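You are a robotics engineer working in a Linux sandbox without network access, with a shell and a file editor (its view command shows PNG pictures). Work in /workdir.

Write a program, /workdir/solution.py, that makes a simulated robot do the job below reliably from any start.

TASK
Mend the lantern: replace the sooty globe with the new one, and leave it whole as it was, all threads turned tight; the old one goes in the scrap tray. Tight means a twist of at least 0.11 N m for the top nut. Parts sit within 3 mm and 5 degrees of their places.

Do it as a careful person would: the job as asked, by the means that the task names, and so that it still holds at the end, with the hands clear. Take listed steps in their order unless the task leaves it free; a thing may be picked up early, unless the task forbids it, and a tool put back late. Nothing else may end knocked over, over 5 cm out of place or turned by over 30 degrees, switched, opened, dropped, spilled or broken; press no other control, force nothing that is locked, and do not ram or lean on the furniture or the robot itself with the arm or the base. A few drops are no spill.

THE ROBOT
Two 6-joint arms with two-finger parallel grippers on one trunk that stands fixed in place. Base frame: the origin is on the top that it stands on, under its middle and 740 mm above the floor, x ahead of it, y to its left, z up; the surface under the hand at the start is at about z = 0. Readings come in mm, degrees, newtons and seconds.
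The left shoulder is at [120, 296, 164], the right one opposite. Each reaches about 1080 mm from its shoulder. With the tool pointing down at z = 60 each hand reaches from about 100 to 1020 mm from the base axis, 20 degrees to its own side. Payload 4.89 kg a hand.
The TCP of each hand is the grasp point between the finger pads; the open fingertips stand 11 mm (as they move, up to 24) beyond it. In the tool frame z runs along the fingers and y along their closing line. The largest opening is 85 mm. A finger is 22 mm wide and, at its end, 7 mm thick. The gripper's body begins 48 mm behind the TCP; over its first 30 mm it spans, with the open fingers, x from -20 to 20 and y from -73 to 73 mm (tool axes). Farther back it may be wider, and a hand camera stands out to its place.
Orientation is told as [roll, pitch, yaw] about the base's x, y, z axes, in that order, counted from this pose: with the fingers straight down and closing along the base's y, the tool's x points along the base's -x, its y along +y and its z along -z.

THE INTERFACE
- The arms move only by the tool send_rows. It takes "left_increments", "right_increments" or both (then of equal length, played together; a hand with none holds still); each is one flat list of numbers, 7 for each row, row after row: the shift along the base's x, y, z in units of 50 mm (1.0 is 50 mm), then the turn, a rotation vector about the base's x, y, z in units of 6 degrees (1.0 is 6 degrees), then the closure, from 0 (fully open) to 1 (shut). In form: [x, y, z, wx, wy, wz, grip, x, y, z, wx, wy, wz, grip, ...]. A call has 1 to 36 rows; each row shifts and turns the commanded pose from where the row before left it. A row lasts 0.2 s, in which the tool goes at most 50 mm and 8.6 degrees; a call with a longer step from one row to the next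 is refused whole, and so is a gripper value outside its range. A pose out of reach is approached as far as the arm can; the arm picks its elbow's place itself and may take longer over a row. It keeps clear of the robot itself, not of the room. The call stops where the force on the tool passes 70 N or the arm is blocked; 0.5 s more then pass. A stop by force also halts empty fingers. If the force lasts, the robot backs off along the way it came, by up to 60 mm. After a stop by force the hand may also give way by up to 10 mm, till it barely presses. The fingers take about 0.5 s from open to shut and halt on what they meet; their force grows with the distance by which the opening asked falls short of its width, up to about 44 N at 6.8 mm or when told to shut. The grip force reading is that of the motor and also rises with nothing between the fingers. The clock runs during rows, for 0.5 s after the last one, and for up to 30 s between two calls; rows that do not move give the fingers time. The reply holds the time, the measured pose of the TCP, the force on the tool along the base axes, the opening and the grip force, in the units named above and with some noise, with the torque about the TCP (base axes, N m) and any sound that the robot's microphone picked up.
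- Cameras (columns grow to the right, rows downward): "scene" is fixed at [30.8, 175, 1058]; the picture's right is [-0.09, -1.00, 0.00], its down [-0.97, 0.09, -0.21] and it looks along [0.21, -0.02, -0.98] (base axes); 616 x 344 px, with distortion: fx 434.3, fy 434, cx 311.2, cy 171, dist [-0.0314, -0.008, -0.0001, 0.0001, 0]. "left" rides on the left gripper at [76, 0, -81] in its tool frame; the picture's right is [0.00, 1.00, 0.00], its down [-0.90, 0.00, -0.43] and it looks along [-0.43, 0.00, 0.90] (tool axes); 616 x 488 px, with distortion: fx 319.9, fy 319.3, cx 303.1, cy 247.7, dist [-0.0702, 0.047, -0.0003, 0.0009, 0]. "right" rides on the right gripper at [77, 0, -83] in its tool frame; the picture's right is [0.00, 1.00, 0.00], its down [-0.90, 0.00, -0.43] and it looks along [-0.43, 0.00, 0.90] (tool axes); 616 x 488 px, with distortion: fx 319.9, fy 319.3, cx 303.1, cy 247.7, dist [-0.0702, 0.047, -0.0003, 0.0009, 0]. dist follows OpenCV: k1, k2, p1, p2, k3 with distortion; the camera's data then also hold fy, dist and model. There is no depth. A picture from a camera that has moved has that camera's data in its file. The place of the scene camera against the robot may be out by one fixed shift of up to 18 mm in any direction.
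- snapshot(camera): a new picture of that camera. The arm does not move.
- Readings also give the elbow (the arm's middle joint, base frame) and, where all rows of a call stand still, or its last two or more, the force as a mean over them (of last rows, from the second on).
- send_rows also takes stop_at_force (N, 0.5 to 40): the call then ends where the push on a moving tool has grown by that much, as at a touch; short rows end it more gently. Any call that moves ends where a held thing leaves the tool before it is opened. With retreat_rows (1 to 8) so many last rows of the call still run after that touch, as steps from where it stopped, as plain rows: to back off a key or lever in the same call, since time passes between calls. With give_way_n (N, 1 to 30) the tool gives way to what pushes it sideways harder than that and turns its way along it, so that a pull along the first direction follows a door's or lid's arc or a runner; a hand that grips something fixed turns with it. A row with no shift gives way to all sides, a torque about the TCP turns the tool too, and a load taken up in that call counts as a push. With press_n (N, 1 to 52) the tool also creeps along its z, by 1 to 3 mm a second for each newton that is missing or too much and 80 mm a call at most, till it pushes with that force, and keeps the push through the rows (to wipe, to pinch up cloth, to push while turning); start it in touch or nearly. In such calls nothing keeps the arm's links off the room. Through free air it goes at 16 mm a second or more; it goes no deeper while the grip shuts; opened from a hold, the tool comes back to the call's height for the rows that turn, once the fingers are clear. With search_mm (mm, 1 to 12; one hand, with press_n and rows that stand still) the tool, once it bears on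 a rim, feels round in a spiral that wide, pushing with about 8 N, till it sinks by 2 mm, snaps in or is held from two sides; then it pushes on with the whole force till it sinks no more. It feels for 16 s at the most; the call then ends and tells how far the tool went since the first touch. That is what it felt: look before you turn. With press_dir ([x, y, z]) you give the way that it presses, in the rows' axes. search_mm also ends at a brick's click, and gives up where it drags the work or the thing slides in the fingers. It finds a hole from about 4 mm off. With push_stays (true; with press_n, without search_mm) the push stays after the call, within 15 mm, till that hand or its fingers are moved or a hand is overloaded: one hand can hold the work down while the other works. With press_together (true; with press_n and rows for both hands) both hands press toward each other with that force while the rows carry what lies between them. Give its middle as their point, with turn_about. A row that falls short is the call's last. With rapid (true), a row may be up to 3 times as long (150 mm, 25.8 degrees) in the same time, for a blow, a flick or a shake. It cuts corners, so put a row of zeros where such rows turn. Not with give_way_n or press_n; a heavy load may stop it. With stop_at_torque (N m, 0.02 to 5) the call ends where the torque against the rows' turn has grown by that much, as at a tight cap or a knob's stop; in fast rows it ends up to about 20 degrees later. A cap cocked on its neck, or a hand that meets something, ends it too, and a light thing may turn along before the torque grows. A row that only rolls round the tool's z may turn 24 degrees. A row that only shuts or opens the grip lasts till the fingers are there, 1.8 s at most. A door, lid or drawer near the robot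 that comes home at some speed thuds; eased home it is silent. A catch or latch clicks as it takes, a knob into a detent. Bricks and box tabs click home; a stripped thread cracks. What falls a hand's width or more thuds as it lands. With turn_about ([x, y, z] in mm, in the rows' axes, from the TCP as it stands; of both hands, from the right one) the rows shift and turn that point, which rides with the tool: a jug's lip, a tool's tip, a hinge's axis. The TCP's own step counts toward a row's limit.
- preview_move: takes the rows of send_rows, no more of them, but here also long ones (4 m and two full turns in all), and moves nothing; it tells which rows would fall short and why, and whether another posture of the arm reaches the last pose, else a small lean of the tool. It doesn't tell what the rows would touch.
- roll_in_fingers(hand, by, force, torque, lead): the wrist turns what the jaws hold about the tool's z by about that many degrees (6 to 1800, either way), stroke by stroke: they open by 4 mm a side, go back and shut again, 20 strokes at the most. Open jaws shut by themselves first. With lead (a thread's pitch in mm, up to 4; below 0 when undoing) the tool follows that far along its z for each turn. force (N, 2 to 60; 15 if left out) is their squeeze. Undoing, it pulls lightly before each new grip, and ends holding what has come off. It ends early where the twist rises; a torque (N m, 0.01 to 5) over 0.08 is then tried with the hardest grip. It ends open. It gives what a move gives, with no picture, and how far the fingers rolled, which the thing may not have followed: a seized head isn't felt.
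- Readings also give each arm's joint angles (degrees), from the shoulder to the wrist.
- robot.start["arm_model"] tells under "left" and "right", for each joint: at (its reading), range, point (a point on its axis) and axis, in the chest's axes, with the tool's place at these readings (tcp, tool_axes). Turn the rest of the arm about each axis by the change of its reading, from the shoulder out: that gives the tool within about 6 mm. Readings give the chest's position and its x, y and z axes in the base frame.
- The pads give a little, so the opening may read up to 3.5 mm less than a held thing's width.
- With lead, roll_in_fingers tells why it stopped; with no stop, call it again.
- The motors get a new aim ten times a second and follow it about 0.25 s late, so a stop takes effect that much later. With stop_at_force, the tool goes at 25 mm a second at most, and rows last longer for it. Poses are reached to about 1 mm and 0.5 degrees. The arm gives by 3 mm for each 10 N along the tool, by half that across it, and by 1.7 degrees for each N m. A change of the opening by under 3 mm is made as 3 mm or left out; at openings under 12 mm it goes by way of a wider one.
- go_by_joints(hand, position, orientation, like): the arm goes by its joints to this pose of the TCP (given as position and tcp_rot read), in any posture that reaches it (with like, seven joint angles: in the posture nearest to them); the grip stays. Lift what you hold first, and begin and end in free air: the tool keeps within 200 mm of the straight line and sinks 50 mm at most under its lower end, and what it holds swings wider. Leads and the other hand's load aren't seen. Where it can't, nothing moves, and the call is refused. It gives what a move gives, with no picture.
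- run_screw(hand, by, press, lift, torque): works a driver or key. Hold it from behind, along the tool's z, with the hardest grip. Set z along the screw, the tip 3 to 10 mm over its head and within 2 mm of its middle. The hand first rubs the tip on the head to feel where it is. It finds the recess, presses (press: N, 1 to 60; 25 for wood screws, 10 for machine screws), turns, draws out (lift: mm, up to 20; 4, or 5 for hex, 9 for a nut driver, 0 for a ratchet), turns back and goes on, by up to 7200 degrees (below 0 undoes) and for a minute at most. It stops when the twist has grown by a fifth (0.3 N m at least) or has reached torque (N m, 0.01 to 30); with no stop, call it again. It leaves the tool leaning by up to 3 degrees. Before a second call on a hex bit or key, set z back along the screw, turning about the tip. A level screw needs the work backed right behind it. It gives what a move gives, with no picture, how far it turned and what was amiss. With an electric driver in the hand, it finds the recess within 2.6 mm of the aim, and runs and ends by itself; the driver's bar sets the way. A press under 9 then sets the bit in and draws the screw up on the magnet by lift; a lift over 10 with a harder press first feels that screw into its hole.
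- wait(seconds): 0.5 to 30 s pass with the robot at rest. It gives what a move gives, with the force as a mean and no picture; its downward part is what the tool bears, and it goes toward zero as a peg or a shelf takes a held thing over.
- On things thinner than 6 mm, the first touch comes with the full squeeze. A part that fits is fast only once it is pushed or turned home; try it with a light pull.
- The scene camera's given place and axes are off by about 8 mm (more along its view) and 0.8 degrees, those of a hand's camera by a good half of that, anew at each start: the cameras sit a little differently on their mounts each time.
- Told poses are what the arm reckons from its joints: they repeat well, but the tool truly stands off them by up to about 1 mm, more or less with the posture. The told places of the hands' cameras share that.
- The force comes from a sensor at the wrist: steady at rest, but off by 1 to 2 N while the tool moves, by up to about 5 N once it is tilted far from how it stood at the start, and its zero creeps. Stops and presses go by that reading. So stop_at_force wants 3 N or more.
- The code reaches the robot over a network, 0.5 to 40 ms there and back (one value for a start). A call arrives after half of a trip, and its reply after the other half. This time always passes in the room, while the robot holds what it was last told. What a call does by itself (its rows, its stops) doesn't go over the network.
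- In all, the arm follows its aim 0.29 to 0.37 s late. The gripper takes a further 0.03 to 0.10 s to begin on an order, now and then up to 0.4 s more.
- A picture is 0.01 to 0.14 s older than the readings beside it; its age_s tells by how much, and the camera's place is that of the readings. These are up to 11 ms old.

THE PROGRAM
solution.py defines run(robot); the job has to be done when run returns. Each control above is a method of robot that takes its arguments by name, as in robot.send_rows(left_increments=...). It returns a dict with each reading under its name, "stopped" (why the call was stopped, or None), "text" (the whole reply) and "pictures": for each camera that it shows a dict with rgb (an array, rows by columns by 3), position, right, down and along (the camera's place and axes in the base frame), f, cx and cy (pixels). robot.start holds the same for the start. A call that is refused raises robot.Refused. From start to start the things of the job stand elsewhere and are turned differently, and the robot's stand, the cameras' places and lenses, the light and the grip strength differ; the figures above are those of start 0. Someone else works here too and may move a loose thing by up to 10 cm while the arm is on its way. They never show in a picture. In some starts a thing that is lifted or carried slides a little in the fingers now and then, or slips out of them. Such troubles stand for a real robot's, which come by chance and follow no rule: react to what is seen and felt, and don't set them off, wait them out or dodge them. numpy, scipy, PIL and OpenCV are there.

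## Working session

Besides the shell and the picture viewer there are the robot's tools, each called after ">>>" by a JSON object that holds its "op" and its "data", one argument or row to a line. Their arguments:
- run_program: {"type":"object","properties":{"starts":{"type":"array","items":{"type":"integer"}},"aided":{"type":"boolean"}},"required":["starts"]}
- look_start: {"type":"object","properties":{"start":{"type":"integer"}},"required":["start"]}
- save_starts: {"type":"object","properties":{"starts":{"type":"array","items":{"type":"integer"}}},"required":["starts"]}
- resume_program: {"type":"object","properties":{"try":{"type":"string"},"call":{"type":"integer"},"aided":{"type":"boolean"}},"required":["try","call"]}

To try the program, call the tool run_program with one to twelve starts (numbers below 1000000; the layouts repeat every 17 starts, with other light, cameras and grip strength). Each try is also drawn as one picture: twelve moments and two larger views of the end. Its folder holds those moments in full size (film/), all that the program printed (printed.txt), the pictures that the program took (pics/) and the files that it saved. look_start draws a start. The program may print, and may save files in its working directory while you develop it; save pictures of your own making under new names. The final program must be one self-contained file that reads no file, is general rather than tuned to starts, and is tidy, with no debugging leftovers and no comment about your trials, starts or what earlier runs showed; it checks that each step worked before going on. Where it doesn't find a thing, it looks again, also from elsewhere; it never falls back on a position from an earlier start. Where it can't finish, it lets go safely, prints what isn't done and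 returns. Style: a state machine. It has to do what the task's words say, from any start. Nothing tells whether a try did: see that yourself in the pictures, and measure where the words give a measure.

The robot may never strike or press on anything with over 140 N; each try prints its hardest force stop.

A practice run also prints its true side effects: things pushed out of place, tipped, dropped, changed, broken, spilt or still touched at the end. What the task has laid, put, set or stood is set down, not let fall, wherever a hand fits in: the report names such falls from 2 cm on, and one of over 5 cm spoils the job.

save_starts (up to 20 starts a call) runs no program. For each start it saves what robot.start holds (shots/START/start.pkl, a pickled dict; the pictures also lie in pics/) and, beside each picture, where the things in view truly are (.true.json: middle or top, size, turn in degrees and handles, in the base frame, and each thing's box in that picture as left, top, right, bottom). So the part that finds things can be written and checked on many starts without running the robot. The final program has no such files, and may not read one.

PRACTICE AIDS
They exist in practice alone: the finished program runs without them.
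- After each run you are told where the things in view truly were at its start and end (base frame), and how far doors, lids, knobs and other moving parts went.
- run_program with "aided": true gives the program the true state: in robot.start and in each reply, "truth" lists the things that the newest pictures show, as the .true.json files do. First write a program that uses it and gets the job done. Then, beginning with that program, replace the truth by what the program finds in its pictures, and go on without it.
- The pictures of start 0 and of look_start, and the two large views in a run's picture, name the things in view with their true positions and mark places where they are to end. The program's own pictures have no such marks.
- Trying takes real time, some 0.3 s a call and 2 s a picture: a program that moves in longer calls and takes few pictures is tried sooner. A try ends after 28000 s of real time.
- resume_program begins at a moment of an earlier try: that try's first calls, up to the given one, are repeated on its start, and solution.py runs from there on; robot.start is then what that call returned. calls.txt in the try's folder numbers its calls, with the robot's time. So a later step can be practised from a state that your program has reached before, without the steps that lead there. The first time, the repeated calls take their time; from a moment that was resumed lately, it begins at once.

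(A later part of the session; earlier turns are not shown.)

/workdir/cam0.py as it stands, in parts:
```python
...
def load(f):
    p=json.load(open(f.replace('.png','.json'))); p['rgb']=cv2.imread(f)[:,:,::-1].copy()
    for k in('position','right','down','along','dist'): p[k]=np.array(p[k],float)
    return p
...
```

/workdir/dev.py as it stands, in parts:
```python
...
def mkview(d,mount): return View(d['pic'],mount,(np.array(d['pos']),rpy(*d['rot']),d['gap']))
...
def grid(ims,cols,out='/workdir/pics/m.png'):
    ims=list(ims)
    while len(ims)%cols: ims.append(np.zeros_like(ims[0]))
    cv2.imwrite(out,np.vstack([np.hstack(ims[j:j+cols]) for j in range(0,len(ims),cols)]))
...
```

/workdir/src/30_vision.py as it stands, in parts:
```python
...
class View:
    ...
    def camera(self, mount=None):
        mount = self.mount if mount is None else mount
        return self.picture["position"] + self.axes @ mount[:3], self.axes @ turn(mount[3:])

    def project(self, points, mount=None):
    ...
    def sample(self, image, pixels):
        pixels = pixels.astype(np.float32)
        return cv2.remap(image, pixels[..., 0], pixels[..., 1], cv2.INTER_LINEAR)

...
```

View /workdir/pics/m.png

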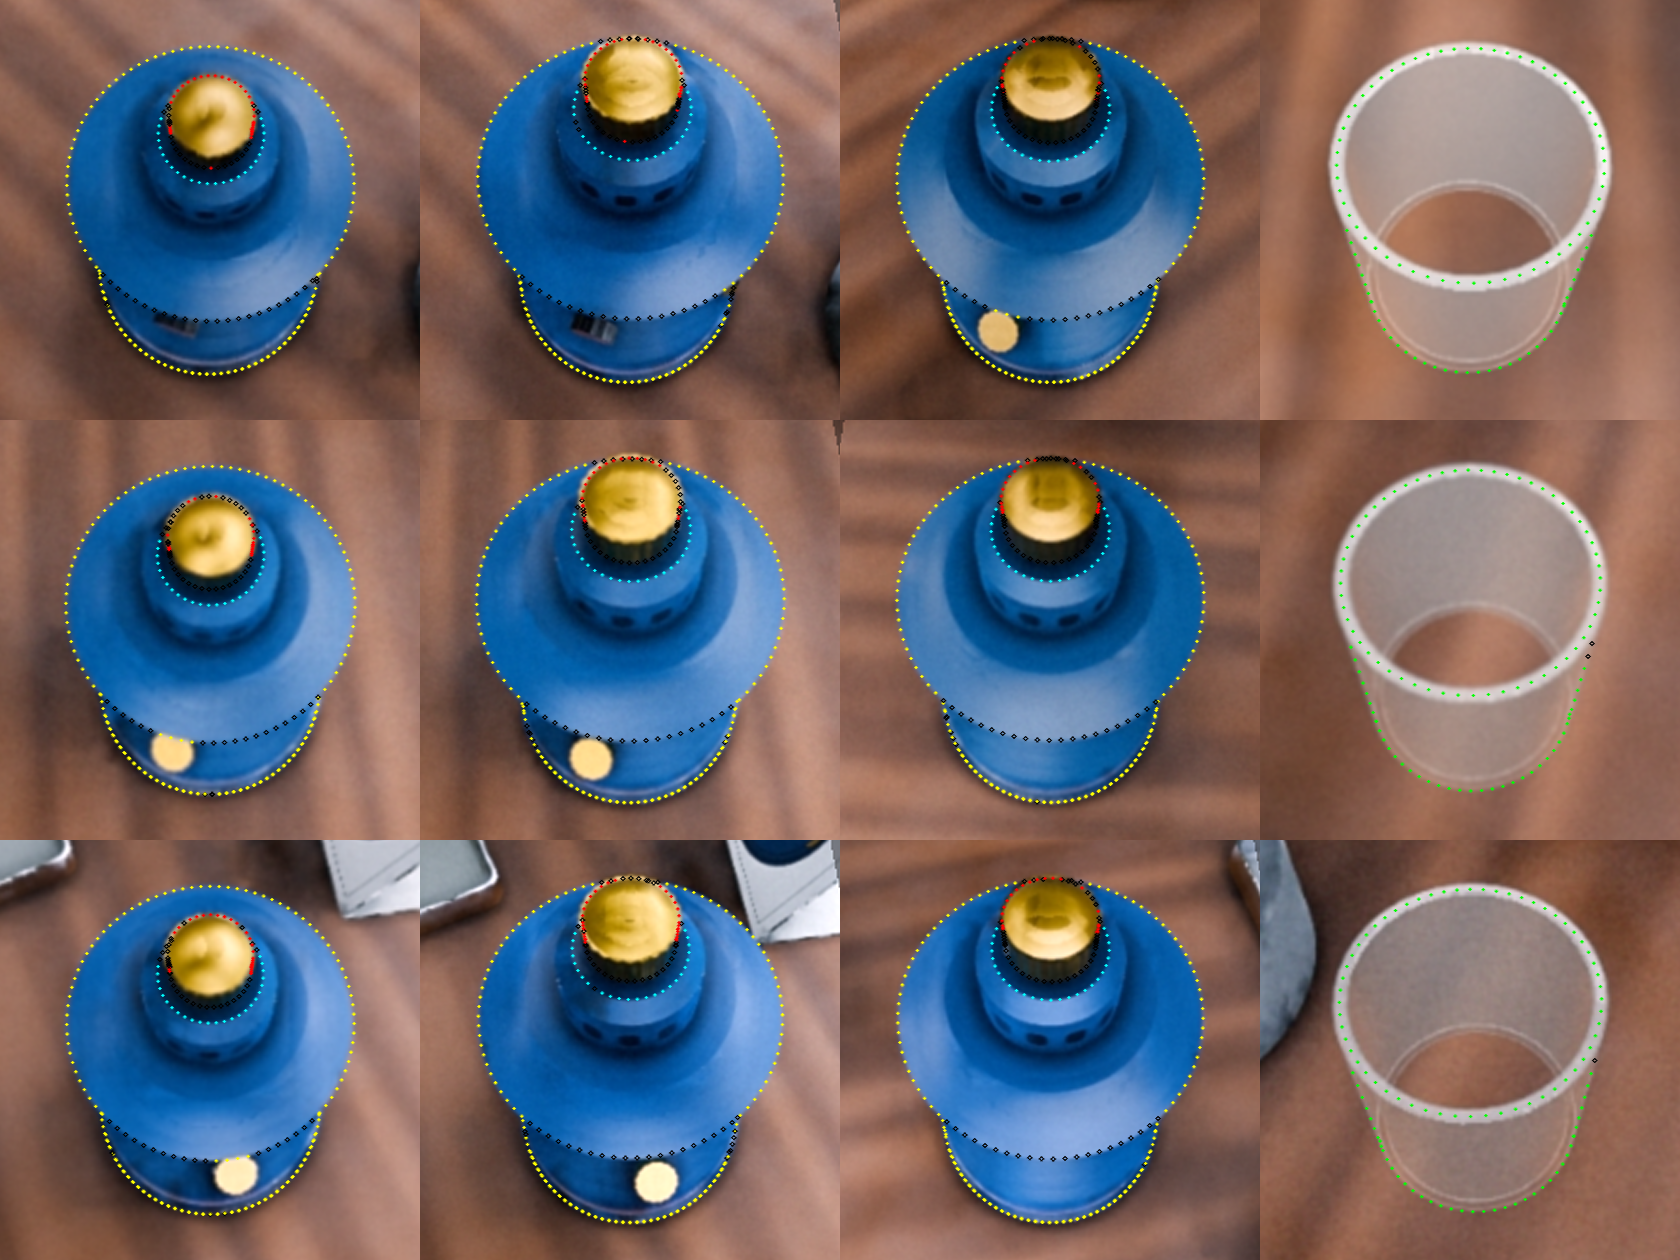

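```bash
cd /workdir && cat > t2.py <<'E'
from dev import *
def ortho(v,c,z,w,s):
    a,b=np.meshgrid(np.arange(-w,w,1/s),np.arange(-w,w,1/s))
    im=v.sample(v.rgb,v.project(np.stack([c[0]-b,c[1]-a,a*0+z],-1)))
    im=np.clip(255*(im/255)**0.6,0,255).astype(np.uint8)[:,:,::-1].copy()
    for x in range(-w,w,50):
        for y in range(-w,w,50): cv2.circle(im,(int((x+w)*s),int((y+w)*s)),3 if x==y==0 else 2,(0,255,255),-1)
    return im
D={d['tag']:d for d in pickle.load(open(f'runs/012_start7/data.pkl','rb'))}
m=np.array([ 1.45,-4.89,-5.52,-0.52,0.22,0.08])
E={d['tag']:d for d in pickle.load(open(f'runs/012_start15/data.pkl','rb'))}
m2=np.array([-0.02,-5.26,-4.3,-0.86,0.37,0.06])
vs=[mkview(D['c1'],m),mkview(E['c3'],m2),mkview(E['g1'],np.zeros(6))]
print([v.camera()[0] for v in vs])
grid([ortho(v,[0,0],z,150,1.2) for v in vs for z in (30,70,110,150)],4)
E
python3 t2.py
```

```text
[array([-44.87, 160.44, 395.98]), array([235.58, -26.22, 329.43]), array([  44.6, -156.9,  333. ])]
```

View /workdir/pics/m.png

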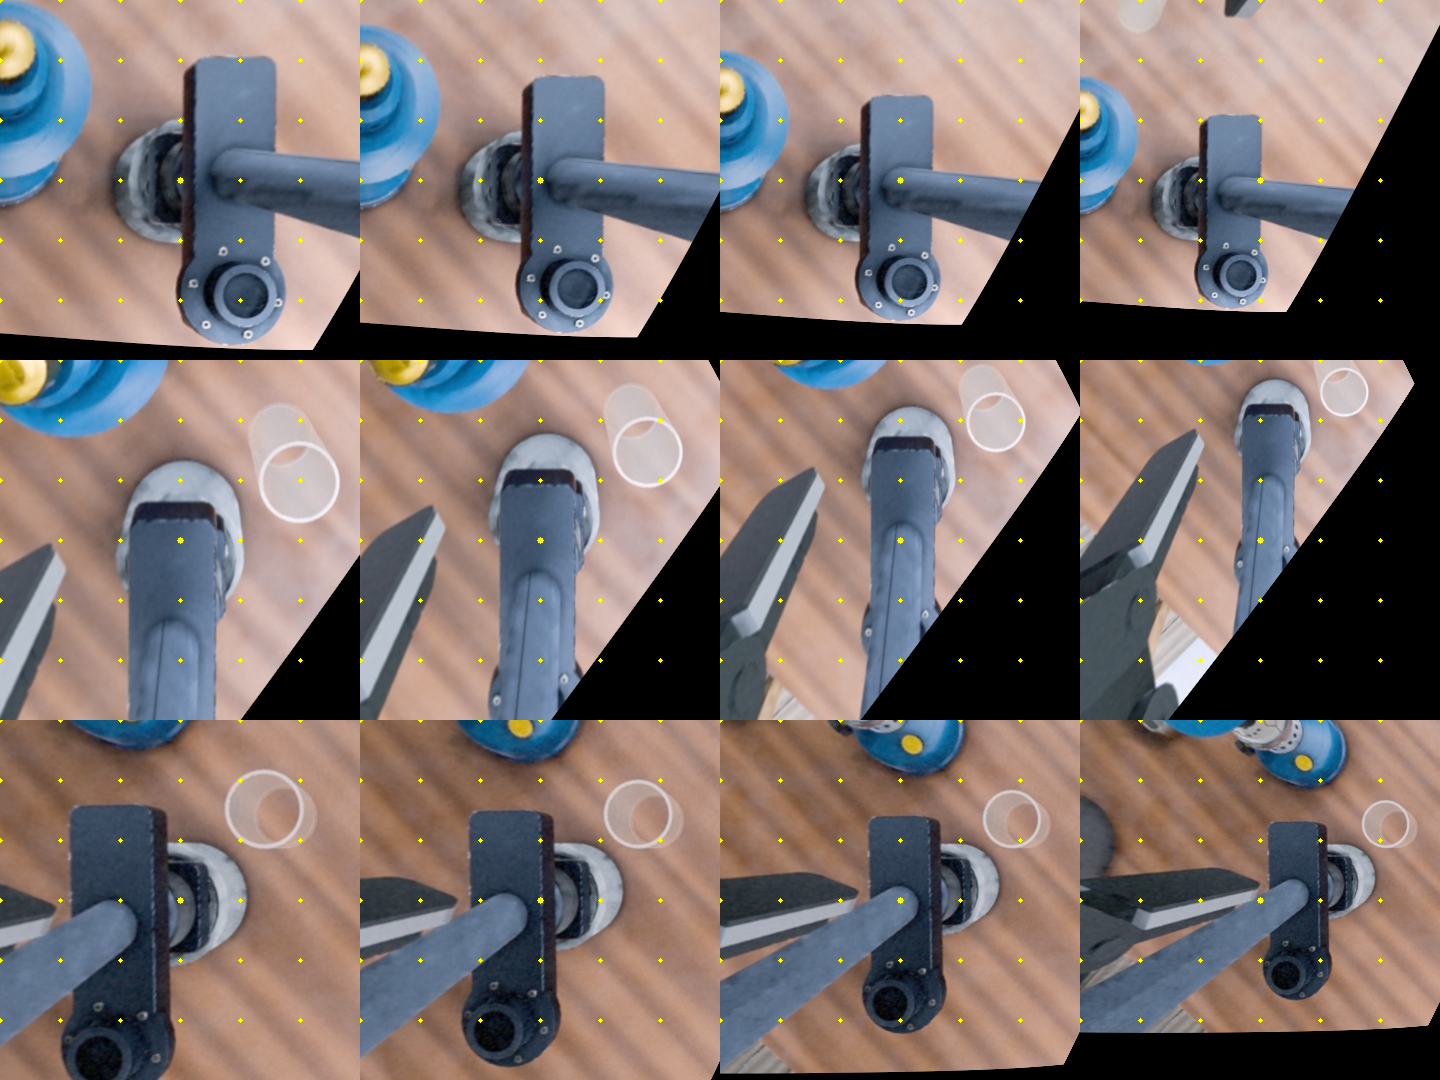

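```bash
cd /workdir && ls && cat src/10_head.py src/20_shapes.py
```

```text
body.py
cam0.py
dev.py
lib0.py
mont.py
pics
runs
shots
solution.py
src
start0
t1.py
t2.py
tab2.py
tabulate.py
"""Mend the lantern: swap the sooty globe for the new one and put everything back tight.

The hand cameras find the parts by fitting their turned outlines to the pictures.  A state
machine takes the lantern apart and builds it up again, checking each step by sight and by feel.
Lengths are in mm, angles in degrees, forces in N, twists in N m; places are in the base frame.
"""
from dataclasses import dataclass, field

import cv2
import numpy as np
from scipy.spatial.transform import Rotation

UP = np.array([0.0, 0.0, 1.0])
TOOL_DOWN = np.diag([-1.0, 1.0, -1.0])


def turn(vector):
    """The matrix of a rotation vector in degrees."""
    return Rotation.from_rotvec(np.asarray(vector, float), degrees=True).as_matrix()


def turn_vector(matrix):
    return Rotation.from_matrix(matrix).as_rotvec(degrees=True)


def heading(angle):
    return np.array([np.cos(np.radians(angle)), np.sin(np.radians(angle)), 0.0])


def at_height(place, z):
    return np.array([place[0], place[1], z], float)


def apart(a, b):
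    """The level distance between two places."""
    return float(np.hypot(a[0] - b[0], a[1] - b[1]))


def unit(v):
    return v / np.maximum(np.linalg.norm(v, axis=-1, keepdims=True), 1e-9)


def swing(a, b):
    """The least rotation that takes direction a to direction b, as a vector in degrees."""
    normal = np.cross(a, b)
    return unit(normal) * np.degrees(np.arctan2(np.linalg.norm(normal), np.dot(a, b)))


# ---------------------------------------------------------------------------------------------
# The shapes of the things

@dataclass
class Shape:
    """A turned part with its foot at the origin and its axis along z."""
    profile: list                                # (radius, height), from the foot up
    rings: list = field(default_factory=list)    # (radius, height, kind of edge)
    walls: list = field(default_factory=list)    # (radius, from height, to height, kind of edge)

    def __post_init__(self):
        discs = [self.profile[0]]
        for a, b in zip(self.profile, self.profile[1:]):
            discs.extend(np.linspace(a, b, int(abs(b[1] - a[1]) // 3) + 2)[1:])
        self.discs = np.array(discs, float)
        self.radius, self.height = self.discs.max(axis=0)


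TANK = Shape(
    profile=[(58, 0), (58, 4), (55, 7), (55, 31), (52, 37), (27, 55), (27, 77), (33, 81), (33, 90),
             (5, 90.1), (5, 97), (11, 107), (11, 124), (3, 136), (3, 192), (2, 194)],
    rings=[(58, 0, "blue"), (58, 4, "blue"), (55, 31, "blue"), (52, 37, "blue"),
           (33, 90, "unblue"), (33, 81, "unblue")],
    walls=[(55, 8, 30, "blue"), (3, 185, 192, "gold")])
GLOBE = Shape(
    profile=[(29, 0), (29, 70)],
    rings=[(27.85, 70, "rim"), (29, 0, "glass")],
    walls=[(29, 5, 55, "glass")])
SOOTY_GLOBE = Shape(profile=GLOBE.profile, rings=[(27.85, 70, "rim")])
HOOD = Shape(
    profile=[(51, 0), (51, 1), (33, 13), (20.5, 14), (20.5, 34), (16.3, 39)],
    rings=[(51, 0.5, "blue"), (16.3, 39, "crease"), (3.5, 39, "hole")])
NUT = Shape(
    profile=[(7.5, 0), (7.5, 3), (12.4, 3.1), (12.4, 15), (9, 18.5), (4, 20)],
    rings=[(12.4, 15, "gold"), (12.4, 3.1, "gold")],
    walls=[(12.4, 4, 14, "gold")])
RIM_WIDTH = 2.3
TRAY_SIZE = np.array([150.0, 120.0, 25.0])
TRAY_FLOOR = 4.0
```

```bash
cd /workdir && cat src/30_vision.py && cat dev.py && cat t1.py
```

```text
# ---------------------------------------------------------------------------------------------
# Pictures

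def fingertip(gap):
    """How far the fingertips stand beyond the TCP at this opening."""
    return float(np.interp(gap, [0, 25, 41, 58, 70, 85], [24.4, 24.3, 22.7, 19.6, 16.4, 11.0]))


class View:
    """A picture with its camera's place, which `mount` (shift and turn in its own axes) corrects."""

    def __init__(self, picture, mount, tool=None):
        self.picture, self.mount, self.tool = picture, mount, tool
        axes = np.array([picture["right"], picture["down"], picture["along"]], float).T
        self.axes = Rotation.from_matrix(axes).as_matrix()
        self.rgb = cv2.GaussianBlur(np.asarray(picture["rgb"], np.float32), (0, 0), 0.6)
        self.clear = self._beside_fingers()
        self.rgb *= self._white_balance()

    def camera(self, mount=None):
        mount = self.mount if mount is None else mount
        return self.picture["position"] + self.axes @ mount[:3], self.axes @ turn(mount[3:])

    def project(self, points, mount=None):
        eye, axes = self.camera(mount)
        local = (points - eye) @ axes
        depth = np.maximum(local[..., 2], 1e-3)
        x, y = np.clip(local[..., 0] / depth, -2, 2), np.clip(local[..., 1] / depth, -2, 2)
        p = self.picture
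        k1, k2, p1, p2, k3 = p.get("dist", (0, 0, 0, 0, 0))
        r2 = x * x + y * y
        gain = 1 + r2 * (k1 + r2 * (k2 + r2 * k3))
        column = p["f"] * (x * gain + 2 * p1 * x * y + p2 * (r2 + 2 * x * x)) + p["cx"]
        row = p.get("fy", p["f"]) * (y * gain + p1 * (r2 + 2 * y * y) + 2 * p2 * x * y) + p["cy"]
        return np.stack([column, row], axis=-1)

    def sample(self, image, pixels):
        pixels = pixels.astype(np.float32)
        return cv2.remap(image, pixels[..., 0], pixels[..., 1], cv2.INTER_LINEAR)

    def _beside_fingers(self):
        """1 where the picture shows the room, 0 on the hand's own fingers and at its border."""
        clear = np.zeros(self.rgb.shape[:2], np.uint8)
        clear[3:-3, 3:-3] = 1
        if self.tool is not None:
            position, axes, gap = self.tool
            tip, inner = fingertip(gap) + 1, gap / 2 - 0.5
            boxes = [((-12, 12), (inner, inner + 9), (tip - 40, tip)),
                     ((-12, 12), (inner + 2, inner + 20), (tip - 55, tip - 17)),
                     ((-21, 21), (inner + 2, inner + 42), (-60, tip - 42)),
                     ((-40, 21), (0, 76), (-60, -46))]
            for xs, ys, zs in boxes:
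                for side in (-1, 1):
                    corners = np.array([(x, side * y, z) for x in xs for y in ys for z in zs])
                    pixels = self.project(position + corners @ axes.T).round().astype(np.int32)
                    cv2.fillConvexPoly(clear, cv2.convexHull(pixels), 0)
        return clear.astype(np.float32)

    def _white_balance(self):
        """Gains that give the wooden top the same colour under any light."""
        pixels = self.rgb[self.clear > 0][::7]
        red, green, blue = pixels.T
        wood = pixels[(red > 1.18 * green) & (red > 1.25 * blue) & (blue > 0.5 * green) & (red > 40)]
        if len(wood) < 500:
            return np.ones(3, np.float32)
        return (WOOD_COLOUR / np.median(wood, axis=0)).astype(np.float32)


WOOD_COLOUR = np.array([140.0, 96.0, 78.0])


def blueness(rgb):
    return (rgb[..., 2] - rgb[..., 0]) / (rgb[..., 2] + rgb[..., 0] + 12)


def goldness(rgb):
    return (rgb[..., 1] - rgb[..., 2]) / (rgb[..., 1] + rgb[..., 2] + 16)


def woodness(rgb):
    red, green, blue = rgb[..., 0], rgb[..., 1], rgb[..., 2]
    return (red > 1.17 * green) & (red > 1.28 * blue) & (goldness(rgb) < 0.25) & (red > 35)


# ---------------------------------------------------------------------------------------------
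# Fitting outlines

@dataclass
class Body:
    """Shapes stacked on one axis, each at its height over the body's foot."""
    stack: list
    foot: np.ndarray
    axis: np.ndarray = field(default_factory=UP.copy)
    support: float = 0.0

    def frame(self):
        return turn(swing(UP, self.axis))

    def moved(self, change):
        """The body shifted by change[:3] and leaned by change[3:5] about its foot."""
        lean = self.frame() @ [change[3], change[4], 0.0]
        return Body(self.stack, self.foot + change[:3], turn(lean) @ self.axis)

    def lean(self):
        return float(np.linalg.norm(swing(UP, self.axis)))

    def blocks(self, eye, points, stack=None, beyond=False):
        """Which sight lines meet the body before their point (or also beyond it)."""
        stack = self.stack if stack is None else stack
        if not stack:
            return np.zeros(len(points), bool)
        discs = np.vstack([shape.discs + [0, z] for shape, z in stack])
        start = (eye - self.foot) @ self.frame()
        way = (points - eye) @ self.frame()
        climb = np.where(np.abs(way[:, 2:]) < 1e-6, 1e-6, way[:, 2:])
        share = (discs[:, 1] - start[2]) / climb
        inside = np.hypot(start[0] + share * way[:, :1], start[1] + share * way[:, 1:2]) < discs[:, 0]
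        return (inside & (share > 0) & (beyond | (share < 0.995))).any(axis=1)


def outline(body, view, hidden_by=()):
    """The body's edges that the view should show: (kind, points in its axes, pixels, normals, scale)."""
    eye, frame = view.camera()[0], body.frame()
    local_eye = (eye - body.foot) @ frame
    edges = []
    for shape, z in body.stack:
        curves = []
        for radius, height, kind in shape.rings:
            angles = np.linspace(0, 2 * np.pi, int(20 + 1.4 * radius), endpoint=False)
            out = np.stack([np.cos(angles), np.sin(angles), 0 * angles], axis=1)
            curves.append((kind, radius * out + (z + height) * UP, out, np.cross(UP, out)))
        for radius, low, high, kind in shape.walls:
            distance = np.hypot(*local_eye[:2])
            if distance > radius + 15:
                bearing = np.degrees(np.arctan2(local_eye[1], local_eye[0]))
                spread = np.degrees(np.arccos(radius / distance))
                out = np.repeat([heading(bearing - spread), heading(bearing + spread)], 8, axis=0)
                heights = z + np.tile(np.linspace(low, high, 8), 2)
                curves.append((kind, radius * out + heights[:, None] * UP, out, np.tile(UP, (16, 1))))
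        for kind, local, out, along in curves:
            points, out, along = body.foot + local @ frame.T, out @ frame.T, along @ frame.T
            sight = unit(points - eye)
            across = unit(np.cross(along, sight))
            across *= np.sign((across * out).sum(axis=1, keepdims=True))
            pixels = view.project(points)
            tangents = unit(view.project(points + along) - pixels)
            normals = np.stack([tangents[:, 1], -tangents[:, 0]], axis=1)
            scale = ((view.project(points + out) - pixels) * normals).sum(axis=1)
            normals *= np.sign(scale)[:, None]
            beside = points + 0.35 * across
            others = [part for part in body.stack if part[0] is not shape]
            hidden = body.blocks(eye, beside, others)
            if kind in ("blue", "gold", "glass"):
                hidden |= body.blocks(eye, beside, [(shape, z)], beyond=True)
            elif kind == "unblue":
                collar = Shape([p for p in shape.profile if p[1] > 60])
                hidden |= body.blocks(eye, beside, [(collar, z)], beyond=True)
            for other in hidden_by:
                hidden |= other.blocks(eye, points + 2 * across) | other.blocks(eye, points - 2 * across)
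            hidden |= view.sample(view.clear, pixels[None])[0] < 1
            if not hidden.all():
                keep = ~hidden
                edges.append((kind, local[keep], pixels[keep], normals[keep], np.abs(scale[keep])))
    return edges


def find_edges(view, kind, pixels, normals, scale, span):
    """The offset along each normal, within span pixels, of an edge of this kind; NaN for none."""
    offsets = np.arange(-span - 1, span + 1.01, 0.5)
    tangents = np.stack([-normals[:, 1], normals[:, 0]], axis=1)

    def colours(shift):
        line = pixels[:, None] + (offsets + np.reshape(shift, (-1, 1)))[..., None] * normals[:, None]
        return sum(view.sample(view.rgb, line + side * tangents[:, None]) for side in (-1, 0, 1)) / 3

    if kind == "rim":
        half = np.maximum(RIM_WIDTH * scale / 2, 1.0)
        rise = (colours(-half + 0.7) - colours(-half - 0.7))[..., 1:].mean(axis=-1)
        fall = (colours(half - 0.7) - colours(half + 0.7))[..., 1:].mean(axis=-1)
        strength = np.sqrt(np.maximum(rise, 0) * np.maximum(fall, 0))
    else:
        drop, inner, outer = colours(-0.7) - colours(0.7), colours(-2.0), colours(2.0)
        if kind == "blue":
            strength = (drop[..., 2] - drop[..., 0]) * ((blueness(inner) > 0.1) & (blueness(outer) < 0.1))
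        elif kind == "unblue":
            strength = (drop[..., 0] - drop[..., 2]) * ((blueness(inner) < 0.2) & (blueness(outer) > 0.25))
        elif kind == "gold":
            contrast = (goldness(inner) > 0.2) & (goldness(outer) < np.minimum(0.22, goldness(inner) - 0.1))
            strength = np.linalg.norm(drop, axis=-1) * contrast
        elif kind == "glass":
            strength = drop[..., 2] * (blueness(inner) > blueness(outer) + 0.03)
        elif kind == "hole":
            strength = -drop[..., 2] * (inner[..., 2] < 0.5 * outer[..., 2])
        else:
            strength = np.linalg.norm(drop, axis=-1) * ((blueness(inner) > 0.1) & (blueness(outer) > 0.1))
    weight = np.exp(-0.5 * (offsets / (1.2 * span)) ** 2)
    best = 1 + (strength * weight)[:, 1:-1].argmax(axis=1)
    before, peak, after = (strength[np.arange(len(best)), best + i] for i in (-1, 0, 1))
    fine = np.clip(0.5 * (before - after) / np.minimum(before - 2 * peak + after, -1e-6), -1, 1)
    return np.where(peak > 3.0, offsets[best] + 0.5 * fine, np.nan)


ON_TABLE = np.array([30.0, 30.0, 0.0, 0.0, 0.0])
MOUNT_DOUBT = np.array([4.0, 4.0, 4.0, 0.5, 0.5, 0.5])


def fit(body, views, doubt=ON_TABLE, spans=(9, 5, 3, 2), hidden_by=(), calibrate=False):
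    """The body moved to where its outline lies on the views' edges, with the share that does.

    doubt tells how far its foot (x, y, z) and lean may be off.  With calibrate, the mount that
    the views share is corrected as well.
    """
    doubt = np.concatenate([doubt, MOUNT_DOUBT if calibrate else np.zeros(6)])
    free = np.flatnonzero(doubt)
    change = np.zeros(11)
    change[5:] = views[0].mount if calibrate else 0
    misses, expected = np.zeros(0), 0
    for span in spans:
        matches, expected = [], 0
        for view in views:
            for kind, local, pixels, normals, scale in outline(body.moved(change), view, hidden_by):
                offsets = find_edges(view, kind, pixels, normals, scale, span)
                ok = np.isfinite(offsets)
                expected += len(ok)
                matches.append((view, local[ok], pixels[ok] + offsets[ok, None] * normals[ok], normals[ok]))
        if sum(len(match[1]) for match in matches) < 8:
            return Body(body.stack, body.foot, body.axis, 0.0)

        def residuals(x):
            frame = body.frame() @ turn([x[3], x[4], 0.0])
            mount = x[5:] if calibrate else None
            return np.concatenate([
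                ((view.project(body.foot + x[:3] + local @ frame.T, mount) - found) * normals).sum(axis=1)
                for view, local, found, normals in matches])

        misses = residuals(change)
        slopes = np.stack([(residuals(change + 0.01 * np.eye(11)[i]) - misses) / 0.01 for i in free], axis=1)
        step = np.zeros(len(free))
        for width in (span, span / 2, span / 3, span / 4, span / 4):
            weights = 1 / (1 + ((misses + slopes @ step) / width) ** 2)
            normal = slopes.T @ (slopes * weights[:, None]) + np.diag(doubt[free] ** -2.0)
            step = -np.linalg.solve(normal, slopes.T @ (misses * weights) + change[free] / doubt[free] ** 2)
        change[free] += step
        misses = misses + slopes @ step
        if calibrate:
            views[0].mount[:] = change[5:]
    found = body.moved(change)
    found.support = float((np.abs(misses) < 1.0).sum() / max(expected, 20))
    return found


import glob,pickle,json,numpy as np,cv2
for f in sorted(glob.glob('/workdir/src/[1-4]*.py')): exec(compile(open(f).read(),f,'exec'))
def rpy(r,p,y): return Rotation.from_euler('xyz',[r,p,y],degrees=True).as_matrix()@TOOL_DOWN
def mkview(d,mount): return View(d['pic'],mount,(np.array(d['pos']),rpy(*d['rot']),d['gap']))
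def tru(d,name):
    t=[t for t in d['truth'] or [] if t['name']==name and 'centre' in t]
    return np.array(t[0]['centre']) if t else None
COL=dict(blue=(0,255,255),unblue=(255,0,255),gold=(0,0,255),glass=(0,255,0),rim=(0,255,0),hole=(255,255,255),crease=(255,255,0))
def draw(view,bodies,size=420,hidden_by=(),pad=20):
    es=[e for b in bodies for e in outline(b,view,hidden_by)]
    if not es: return np.zeros((size,size,3),np.uint8)
    px=np.vstack([e[2] for e in es]); c=(px.min(0)+px.max(0))/2; w=(px.max(0)-px.min(0)).max()/2+pad; s=size/(2*w)
    M=np.array([[-s,0,size/2+s*c[0]],[0,-s,size/2+s*c[1]]])
    im=cv2.warpAffine(np.clip(view.rgb*(0.6+0.4*view.clear[...,None]),0,255).astype(np.uint8)[:,:,::-1],M,(size,size),flags=cv2.INTER_CUBIC)
    for kind,loc,p,n,sc in es:
        o=find_edges(view,kind,p,n,sc,2)
        for q,oo in zip(p,o):
            q=M@[q[0],q[1],1]; good=np.isfinite(oo) and abs(oo)<1
            cv2.circle(im,(int(q[0]*16),int(q[1]*16)),16 if good else 32,COL[kind] if good else (0,0,0),-1 if good else 1,cv2.LINE_AA,4)
    return im
def grid(ims,cols,out='/workdir/pics/m.png'):
    ims=list(ims)
    while len(ims)%cols: ims.append(np.zeros_like(ims[0]))
    cv2.imwrite(out,np.vstack([np.hstack(ims[j:j+cols]) for j in range(0,len(ims),cols)]))
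WHOLE=[(TANK,0),(SOOTY_GLOBE,84),(HOOD,145),(NUT,184)]
np.set_printoptions(precision=2,suppress=True,linewidth=200)
from dev import *
import time
ims=[]
for s in (7,4,15,2):
    D={d['tag']:d for d in pickle.load(open(f'runs/012_start{s}/data.pkl','rb'))}
    m=np.zeros(6); vs=[mkview(D[t],m) for t in('c1','c2','c3','c4')]
    c=at_height(tru(D['c1'],'lantern tank'),0)
    t=time.time(); b=fit(Body(WHOLE,c+[3,-2,0]),vs,spans=(14,9,5,3,2,2),calibrate=True)
    print(s,b.foot-c,b.support,m,time.time()-t,[fit(b,[v],spans=(2,2)).foot-b.foot for v in vs])
    m2=np.zeros(6); gs=[mkview(D[t],m2) for t in('g1','g2')]
    g=at_height(tru(D['g2'],'new globe'),0)
    gb=fit(Body([(GLOBE,0)],g),gs[1:],doubt=np.array([30,30,3,1,1.]),spans=(14,9,5,3,2)); print('   globe',gb.foot-g,gb.support,gb.lean())
    ims+=[draw(vs[0],[b]),draw(vs[1],[b]),draw(vs[2],[b]),draw(gs[1],[gb])]
grid(ims[:12],4)
```

```bash
cd /workdir && cat lib0.py && cat body.py && nproc && free -g && cat shots/0/pics/*left*.true.json 2>/dev/null | head -120; ls shots/0 shots/0/pics
```

```text
import numpy as np, cv2, pickle, time
from scipy.spatial.transform import Rotation as Rot
R0=np.diag([-1.,1,-1])
def rpy(r,p,y): return Rot.from_euler('xyz',[r,p,y],degrees=True).as_matrix()@R0
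class Arm:
    def __init__(s,bot,name):
        s.b=bot; s.n=name; s.grip=0.
    @property
    def p(s): return np.array(s.b.last[s.n+'_position'],float)
    @property
    def R(s): return rpy(*s.b.last[s.n+'_tcp_rot'])
    def rows(s,p=None,R=None,grip=None,step=45.,ang=8.,n=None):
        p=s.p if p is None else np.array(p,float); R=s.R if R is None else R
        if grip is not None: s.grip=grip
        d=p-s.p; w=np.degrees(Rot.from_matrix(R@s.R.T).as_rotvec())
        n=n or max(1,int(np.ceil(max(np.linalg.norm(d)/step,np.linalg.norm(w)/ang))))
        return [list(d/n/50)+list(w/n/6)+[s.grip]]*n
    def send(s,rows,**k):
        for i in range(0,len(rows),36):
            r=s.b.do('send_rows',**{s.n+'_increments':[float(x) for r in rows[i:i+36] for x in r]},**k)
            if r['stopped']: break
        return r
    def go(s,p=None,R=None,grip=None,step=45.,ang=8.,n=None,**k):
        return s.send(s.rows(p,R,grip,step,ang,n),**k)
class Bot:
    def __init__(s,robot):
        s.r=robot; s.last=dict(robot.start); s.L=Arm(s,'left'); s.Rr=Arm(s,'right'); s.k=0; s.verbose=True
    def do(s,name,**k):
        r=getattr(s.r,name)(**k)
        s.last.update(r)
        h=k.get('hand') or ('left' if 'left_increments' in k else 'right')
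        s.k+=1
        if s.verbose:
            extra=[l for l in r['text'].split('\n') if not l.startswith(('left_','right_','chest','time')) and 'joints allow' not in l]
            print(s.k,name,{a:b for a,b in k.items() if 'incr' not in a and a!='hand'},'t',r['time'],h[0],r[h+'_position'],r[h+'_tcp_rot'],'F',r[h+'_force'],'T',r[h+'_ft_torque'],'gap',r[h+'_finger_gap'],r[h+'_finger_force'],extra or '')
        return r
    def snap(s,c,tag=None):
        r=s.r.snapshot(camera=c); p=r['pictures'][c]; s.k+=1; s.truth=r.get('truth')
        if tag: pickle.dump((p,r.get('truth')),open(f'{tag}.pkl','wb'))
        return p
def truth(st,name):
    return [t for t in st['truth'] if t['name']==name and 'centre' in t][0]

def show(b,cam='scene'):
    b.snap(cam)
    print('   TRUTH',[(t['name'],t['centre'],t['yaw'],t['tilt']) for t in b.truth or [] if 'centre' in t and 'leaf' not in t['name'] and 'tray' not in t['name']])
def brief(b,names=('lantern tank','top nut'),cam='scene'):
    b.snap(cam)
    print('      ',[(t['name'][-4:],t['centre'],t['yaw'],t['tilt']) for t in b.truth or [] if 'centre' in t and t['name'] in names])
def G(gap): return float(np.clip(np.interp(gap,[0,22.2,37.1,47.4,85.1],[1,0.74,0.55,0.45,0]),0,1))
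def look_at(c,az,pitch,d):
    R=Rot.from_euler('z',az,degrees=True).as_matrix()@rpy(0,-pitch,0)
    return np.array(c)-d*R[:,2],R
def run(robot):
    import json
    b=Bot(robot); L,R=b.L,b.Rr; b.verbose=False
    known={}; pics=[]
    def note(tr):
        for t in tr or []:
            if 'centre' in t: known[t['name']]=t
    note(robot.start['truth'])
    def snap(c,tag):
        p=b.snap(c); note(b.truth); pics.append(dict(tag=tag,cam=c,pic=p,truth=b.truth,pos=b.last[c+'_position'],rot=b.last[c+'_tcp_rot'],gap=b.last[c+'_finger_gap']))
    def both(pl,Rl,pr,Rr):
        n=max(len(L.rows(pl,Rl)),len(R.rows(pr,Rr)))
        r=b.do('send_rows',left_increments=[float(x) for r in L.rows(pl,Rl,n=n) for x in r],right_increments=[float(x) for r in R.rows(pr,Rr,n=n) for x in r])
        ex=[l for l in r['text'].split('\n') if 'reach' in l or 'stop' in l]
        if ex: print(ex)
    P=rpy(0,20,0); D=rpy(0,0,0)
    both([400,380,400],P,[400,-60,400],P); snap('left','s1'); snap('right','s2')
    both([330,140,400],P,[330,-300,400],P); snap('left','s3'); snap('right','s4')
    both([430,430,400],D,[330,-450,400],D)
    c=np.array(known['lantern tank']['centre'][:2]+[0]); g=np.array(known['new globe']['centre'][:2]+[0]); t=np.array(known['scrap tray']['centre'][:2]+[0])
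    first=[True]
    def ok(A,p,yaw):
        rows=[]
        top=np.array([p[0],p[1],380.]); 
        r=robot.preview_move(**{A.n+'_increments':[float(x) for x in list((top-A.p)/50)+[0,0,(yaw-b.last[A.n+'_tcp_rot'][2])/6,0]+list((p-top)/50)+[0,0,0,0]]})
        bad='short' in r['text'] and 'no row' not in r['text']
        if first[0] or (bad and len(first)<3): print({k:v for k,v in r.items()}); first[0]=False; first.append(0)
        return r['text']
    tab={}
    for A in (L,R):
        for nm,p in (('lan',c+[0,0,158]),('glo',g+[0,0,72]),('tray',t+[0,0,76])):
            if nm=='tray' and A is R: continue
            tab[A.n,nm]={y:ok(A,p,y) for y in range(-150,151,50)}
    pickle.dump(tab,open('tab.pkl','wb'))
    def go(A,p,Q):
        r=A.go(p,Q); ex=[l for l in r['text'].split('\n') if 'reach' in l or 'stop' in l]
        if ex: print(A.n,p,ex)
    y0=float(np.degrees(np.arctan2(c[1]-420,c[0]-60)))+20
    go(L,c+[0,0,400],rpy(0,0,y0+70)); go(L,c+[0,0,310],rpy(0,0,y0+70)); snap('left','c1')
    go(L,c+[0,0,245],rpy(0,0,y0+70)); snap('left','c2')
    go(L,c+[0,0,245],rpy(0,0,y0+170)); snap('left','c3')
    go(L,c+[0,0,245],rpy(0,0,y0-30)); snap('left','c4')
    go(L,c+[0,0,400],rpy(0,0,0)); go(L,[430,430,400],D)
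    y0=float(np.degrees(np.arctan2(g[1]+420,g[0]-60)))-20
    go(R,g+[0,0,400],rpy(0,0,y0)); go(R,g+[0,0,250],rpy(0,0,y0)); snap('right','g1')
    go(R,g+[0,0,125],rpy(0,0,y0)); snap('right','g2')
    pickle.dump(pics,open('data.pkl','wb'))
2
               total        used        free      shared  buff/cache   available
Mem:               3           0           3           0           0           3
Swap:              0           0           0
{"time_s": 0.0, "things": [{"name": "lantern tank", "centre": [203.0, 116.0, 97.0], "size": [116.0, 116.0, 194.0], "yaw": -94.0, "tilt": 0, "foot_top_z": [0.0, 194.0], "box": [-18, -11, 49, 7]}, {"name": "new globe", "centre": [294.0, -84.0, 35.0], "size": [58.0, 58.0, 70.0], "yaw": -116.0, "tilt": 0, "foot_top_z": [0.0, 70.0]}, {"name": "lantern hood", "centre": [203.0, 116.0, 165.0], "size": [102.0, 102.0, 39.0], "yaw": -94.0, "tilt": 0, "foot_top_z": [145.0, 184.0]}, {"name": "top nut", "centre": [203.0, 116.0, 194.0], "size": [25.0, 25.0, 20.0], "yaw": -94.0, "tilt": 0, "foot_top_z": [184.0, 204.0]}, {"name": "scrap tray", "top": [280.0, 450.0, 4.0], "size": [140.0, 110.0], "yaw": -90.0}, {"name": "lantern leaflet", "centre": [562.0, 295.0, 133.0], "size": [420.0, 193.0, 265.0], "yaw": -74.0, "tilt": 0, "foot_top_z": [0.0, 265.0], "box": [-18, 138, 377, 436]}, {"name": "scrap tray", "centre": [280.0, 450.0, 13.0], "size": [150.0, 120.0, 25.0], "yaw": -90.0, "tilt": 0, "foot_top_z": [0.0, 25.0], "box": [236, -2, 369, 81]}]}shots/0:
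pics
start.pkl

shots/0/pics:
000_left.json
000_left.png
000_left.true.json
000_right.json
000_right.png
000_right.true.json
000_scene.json
000_scene.png
000_scene.true.json
```

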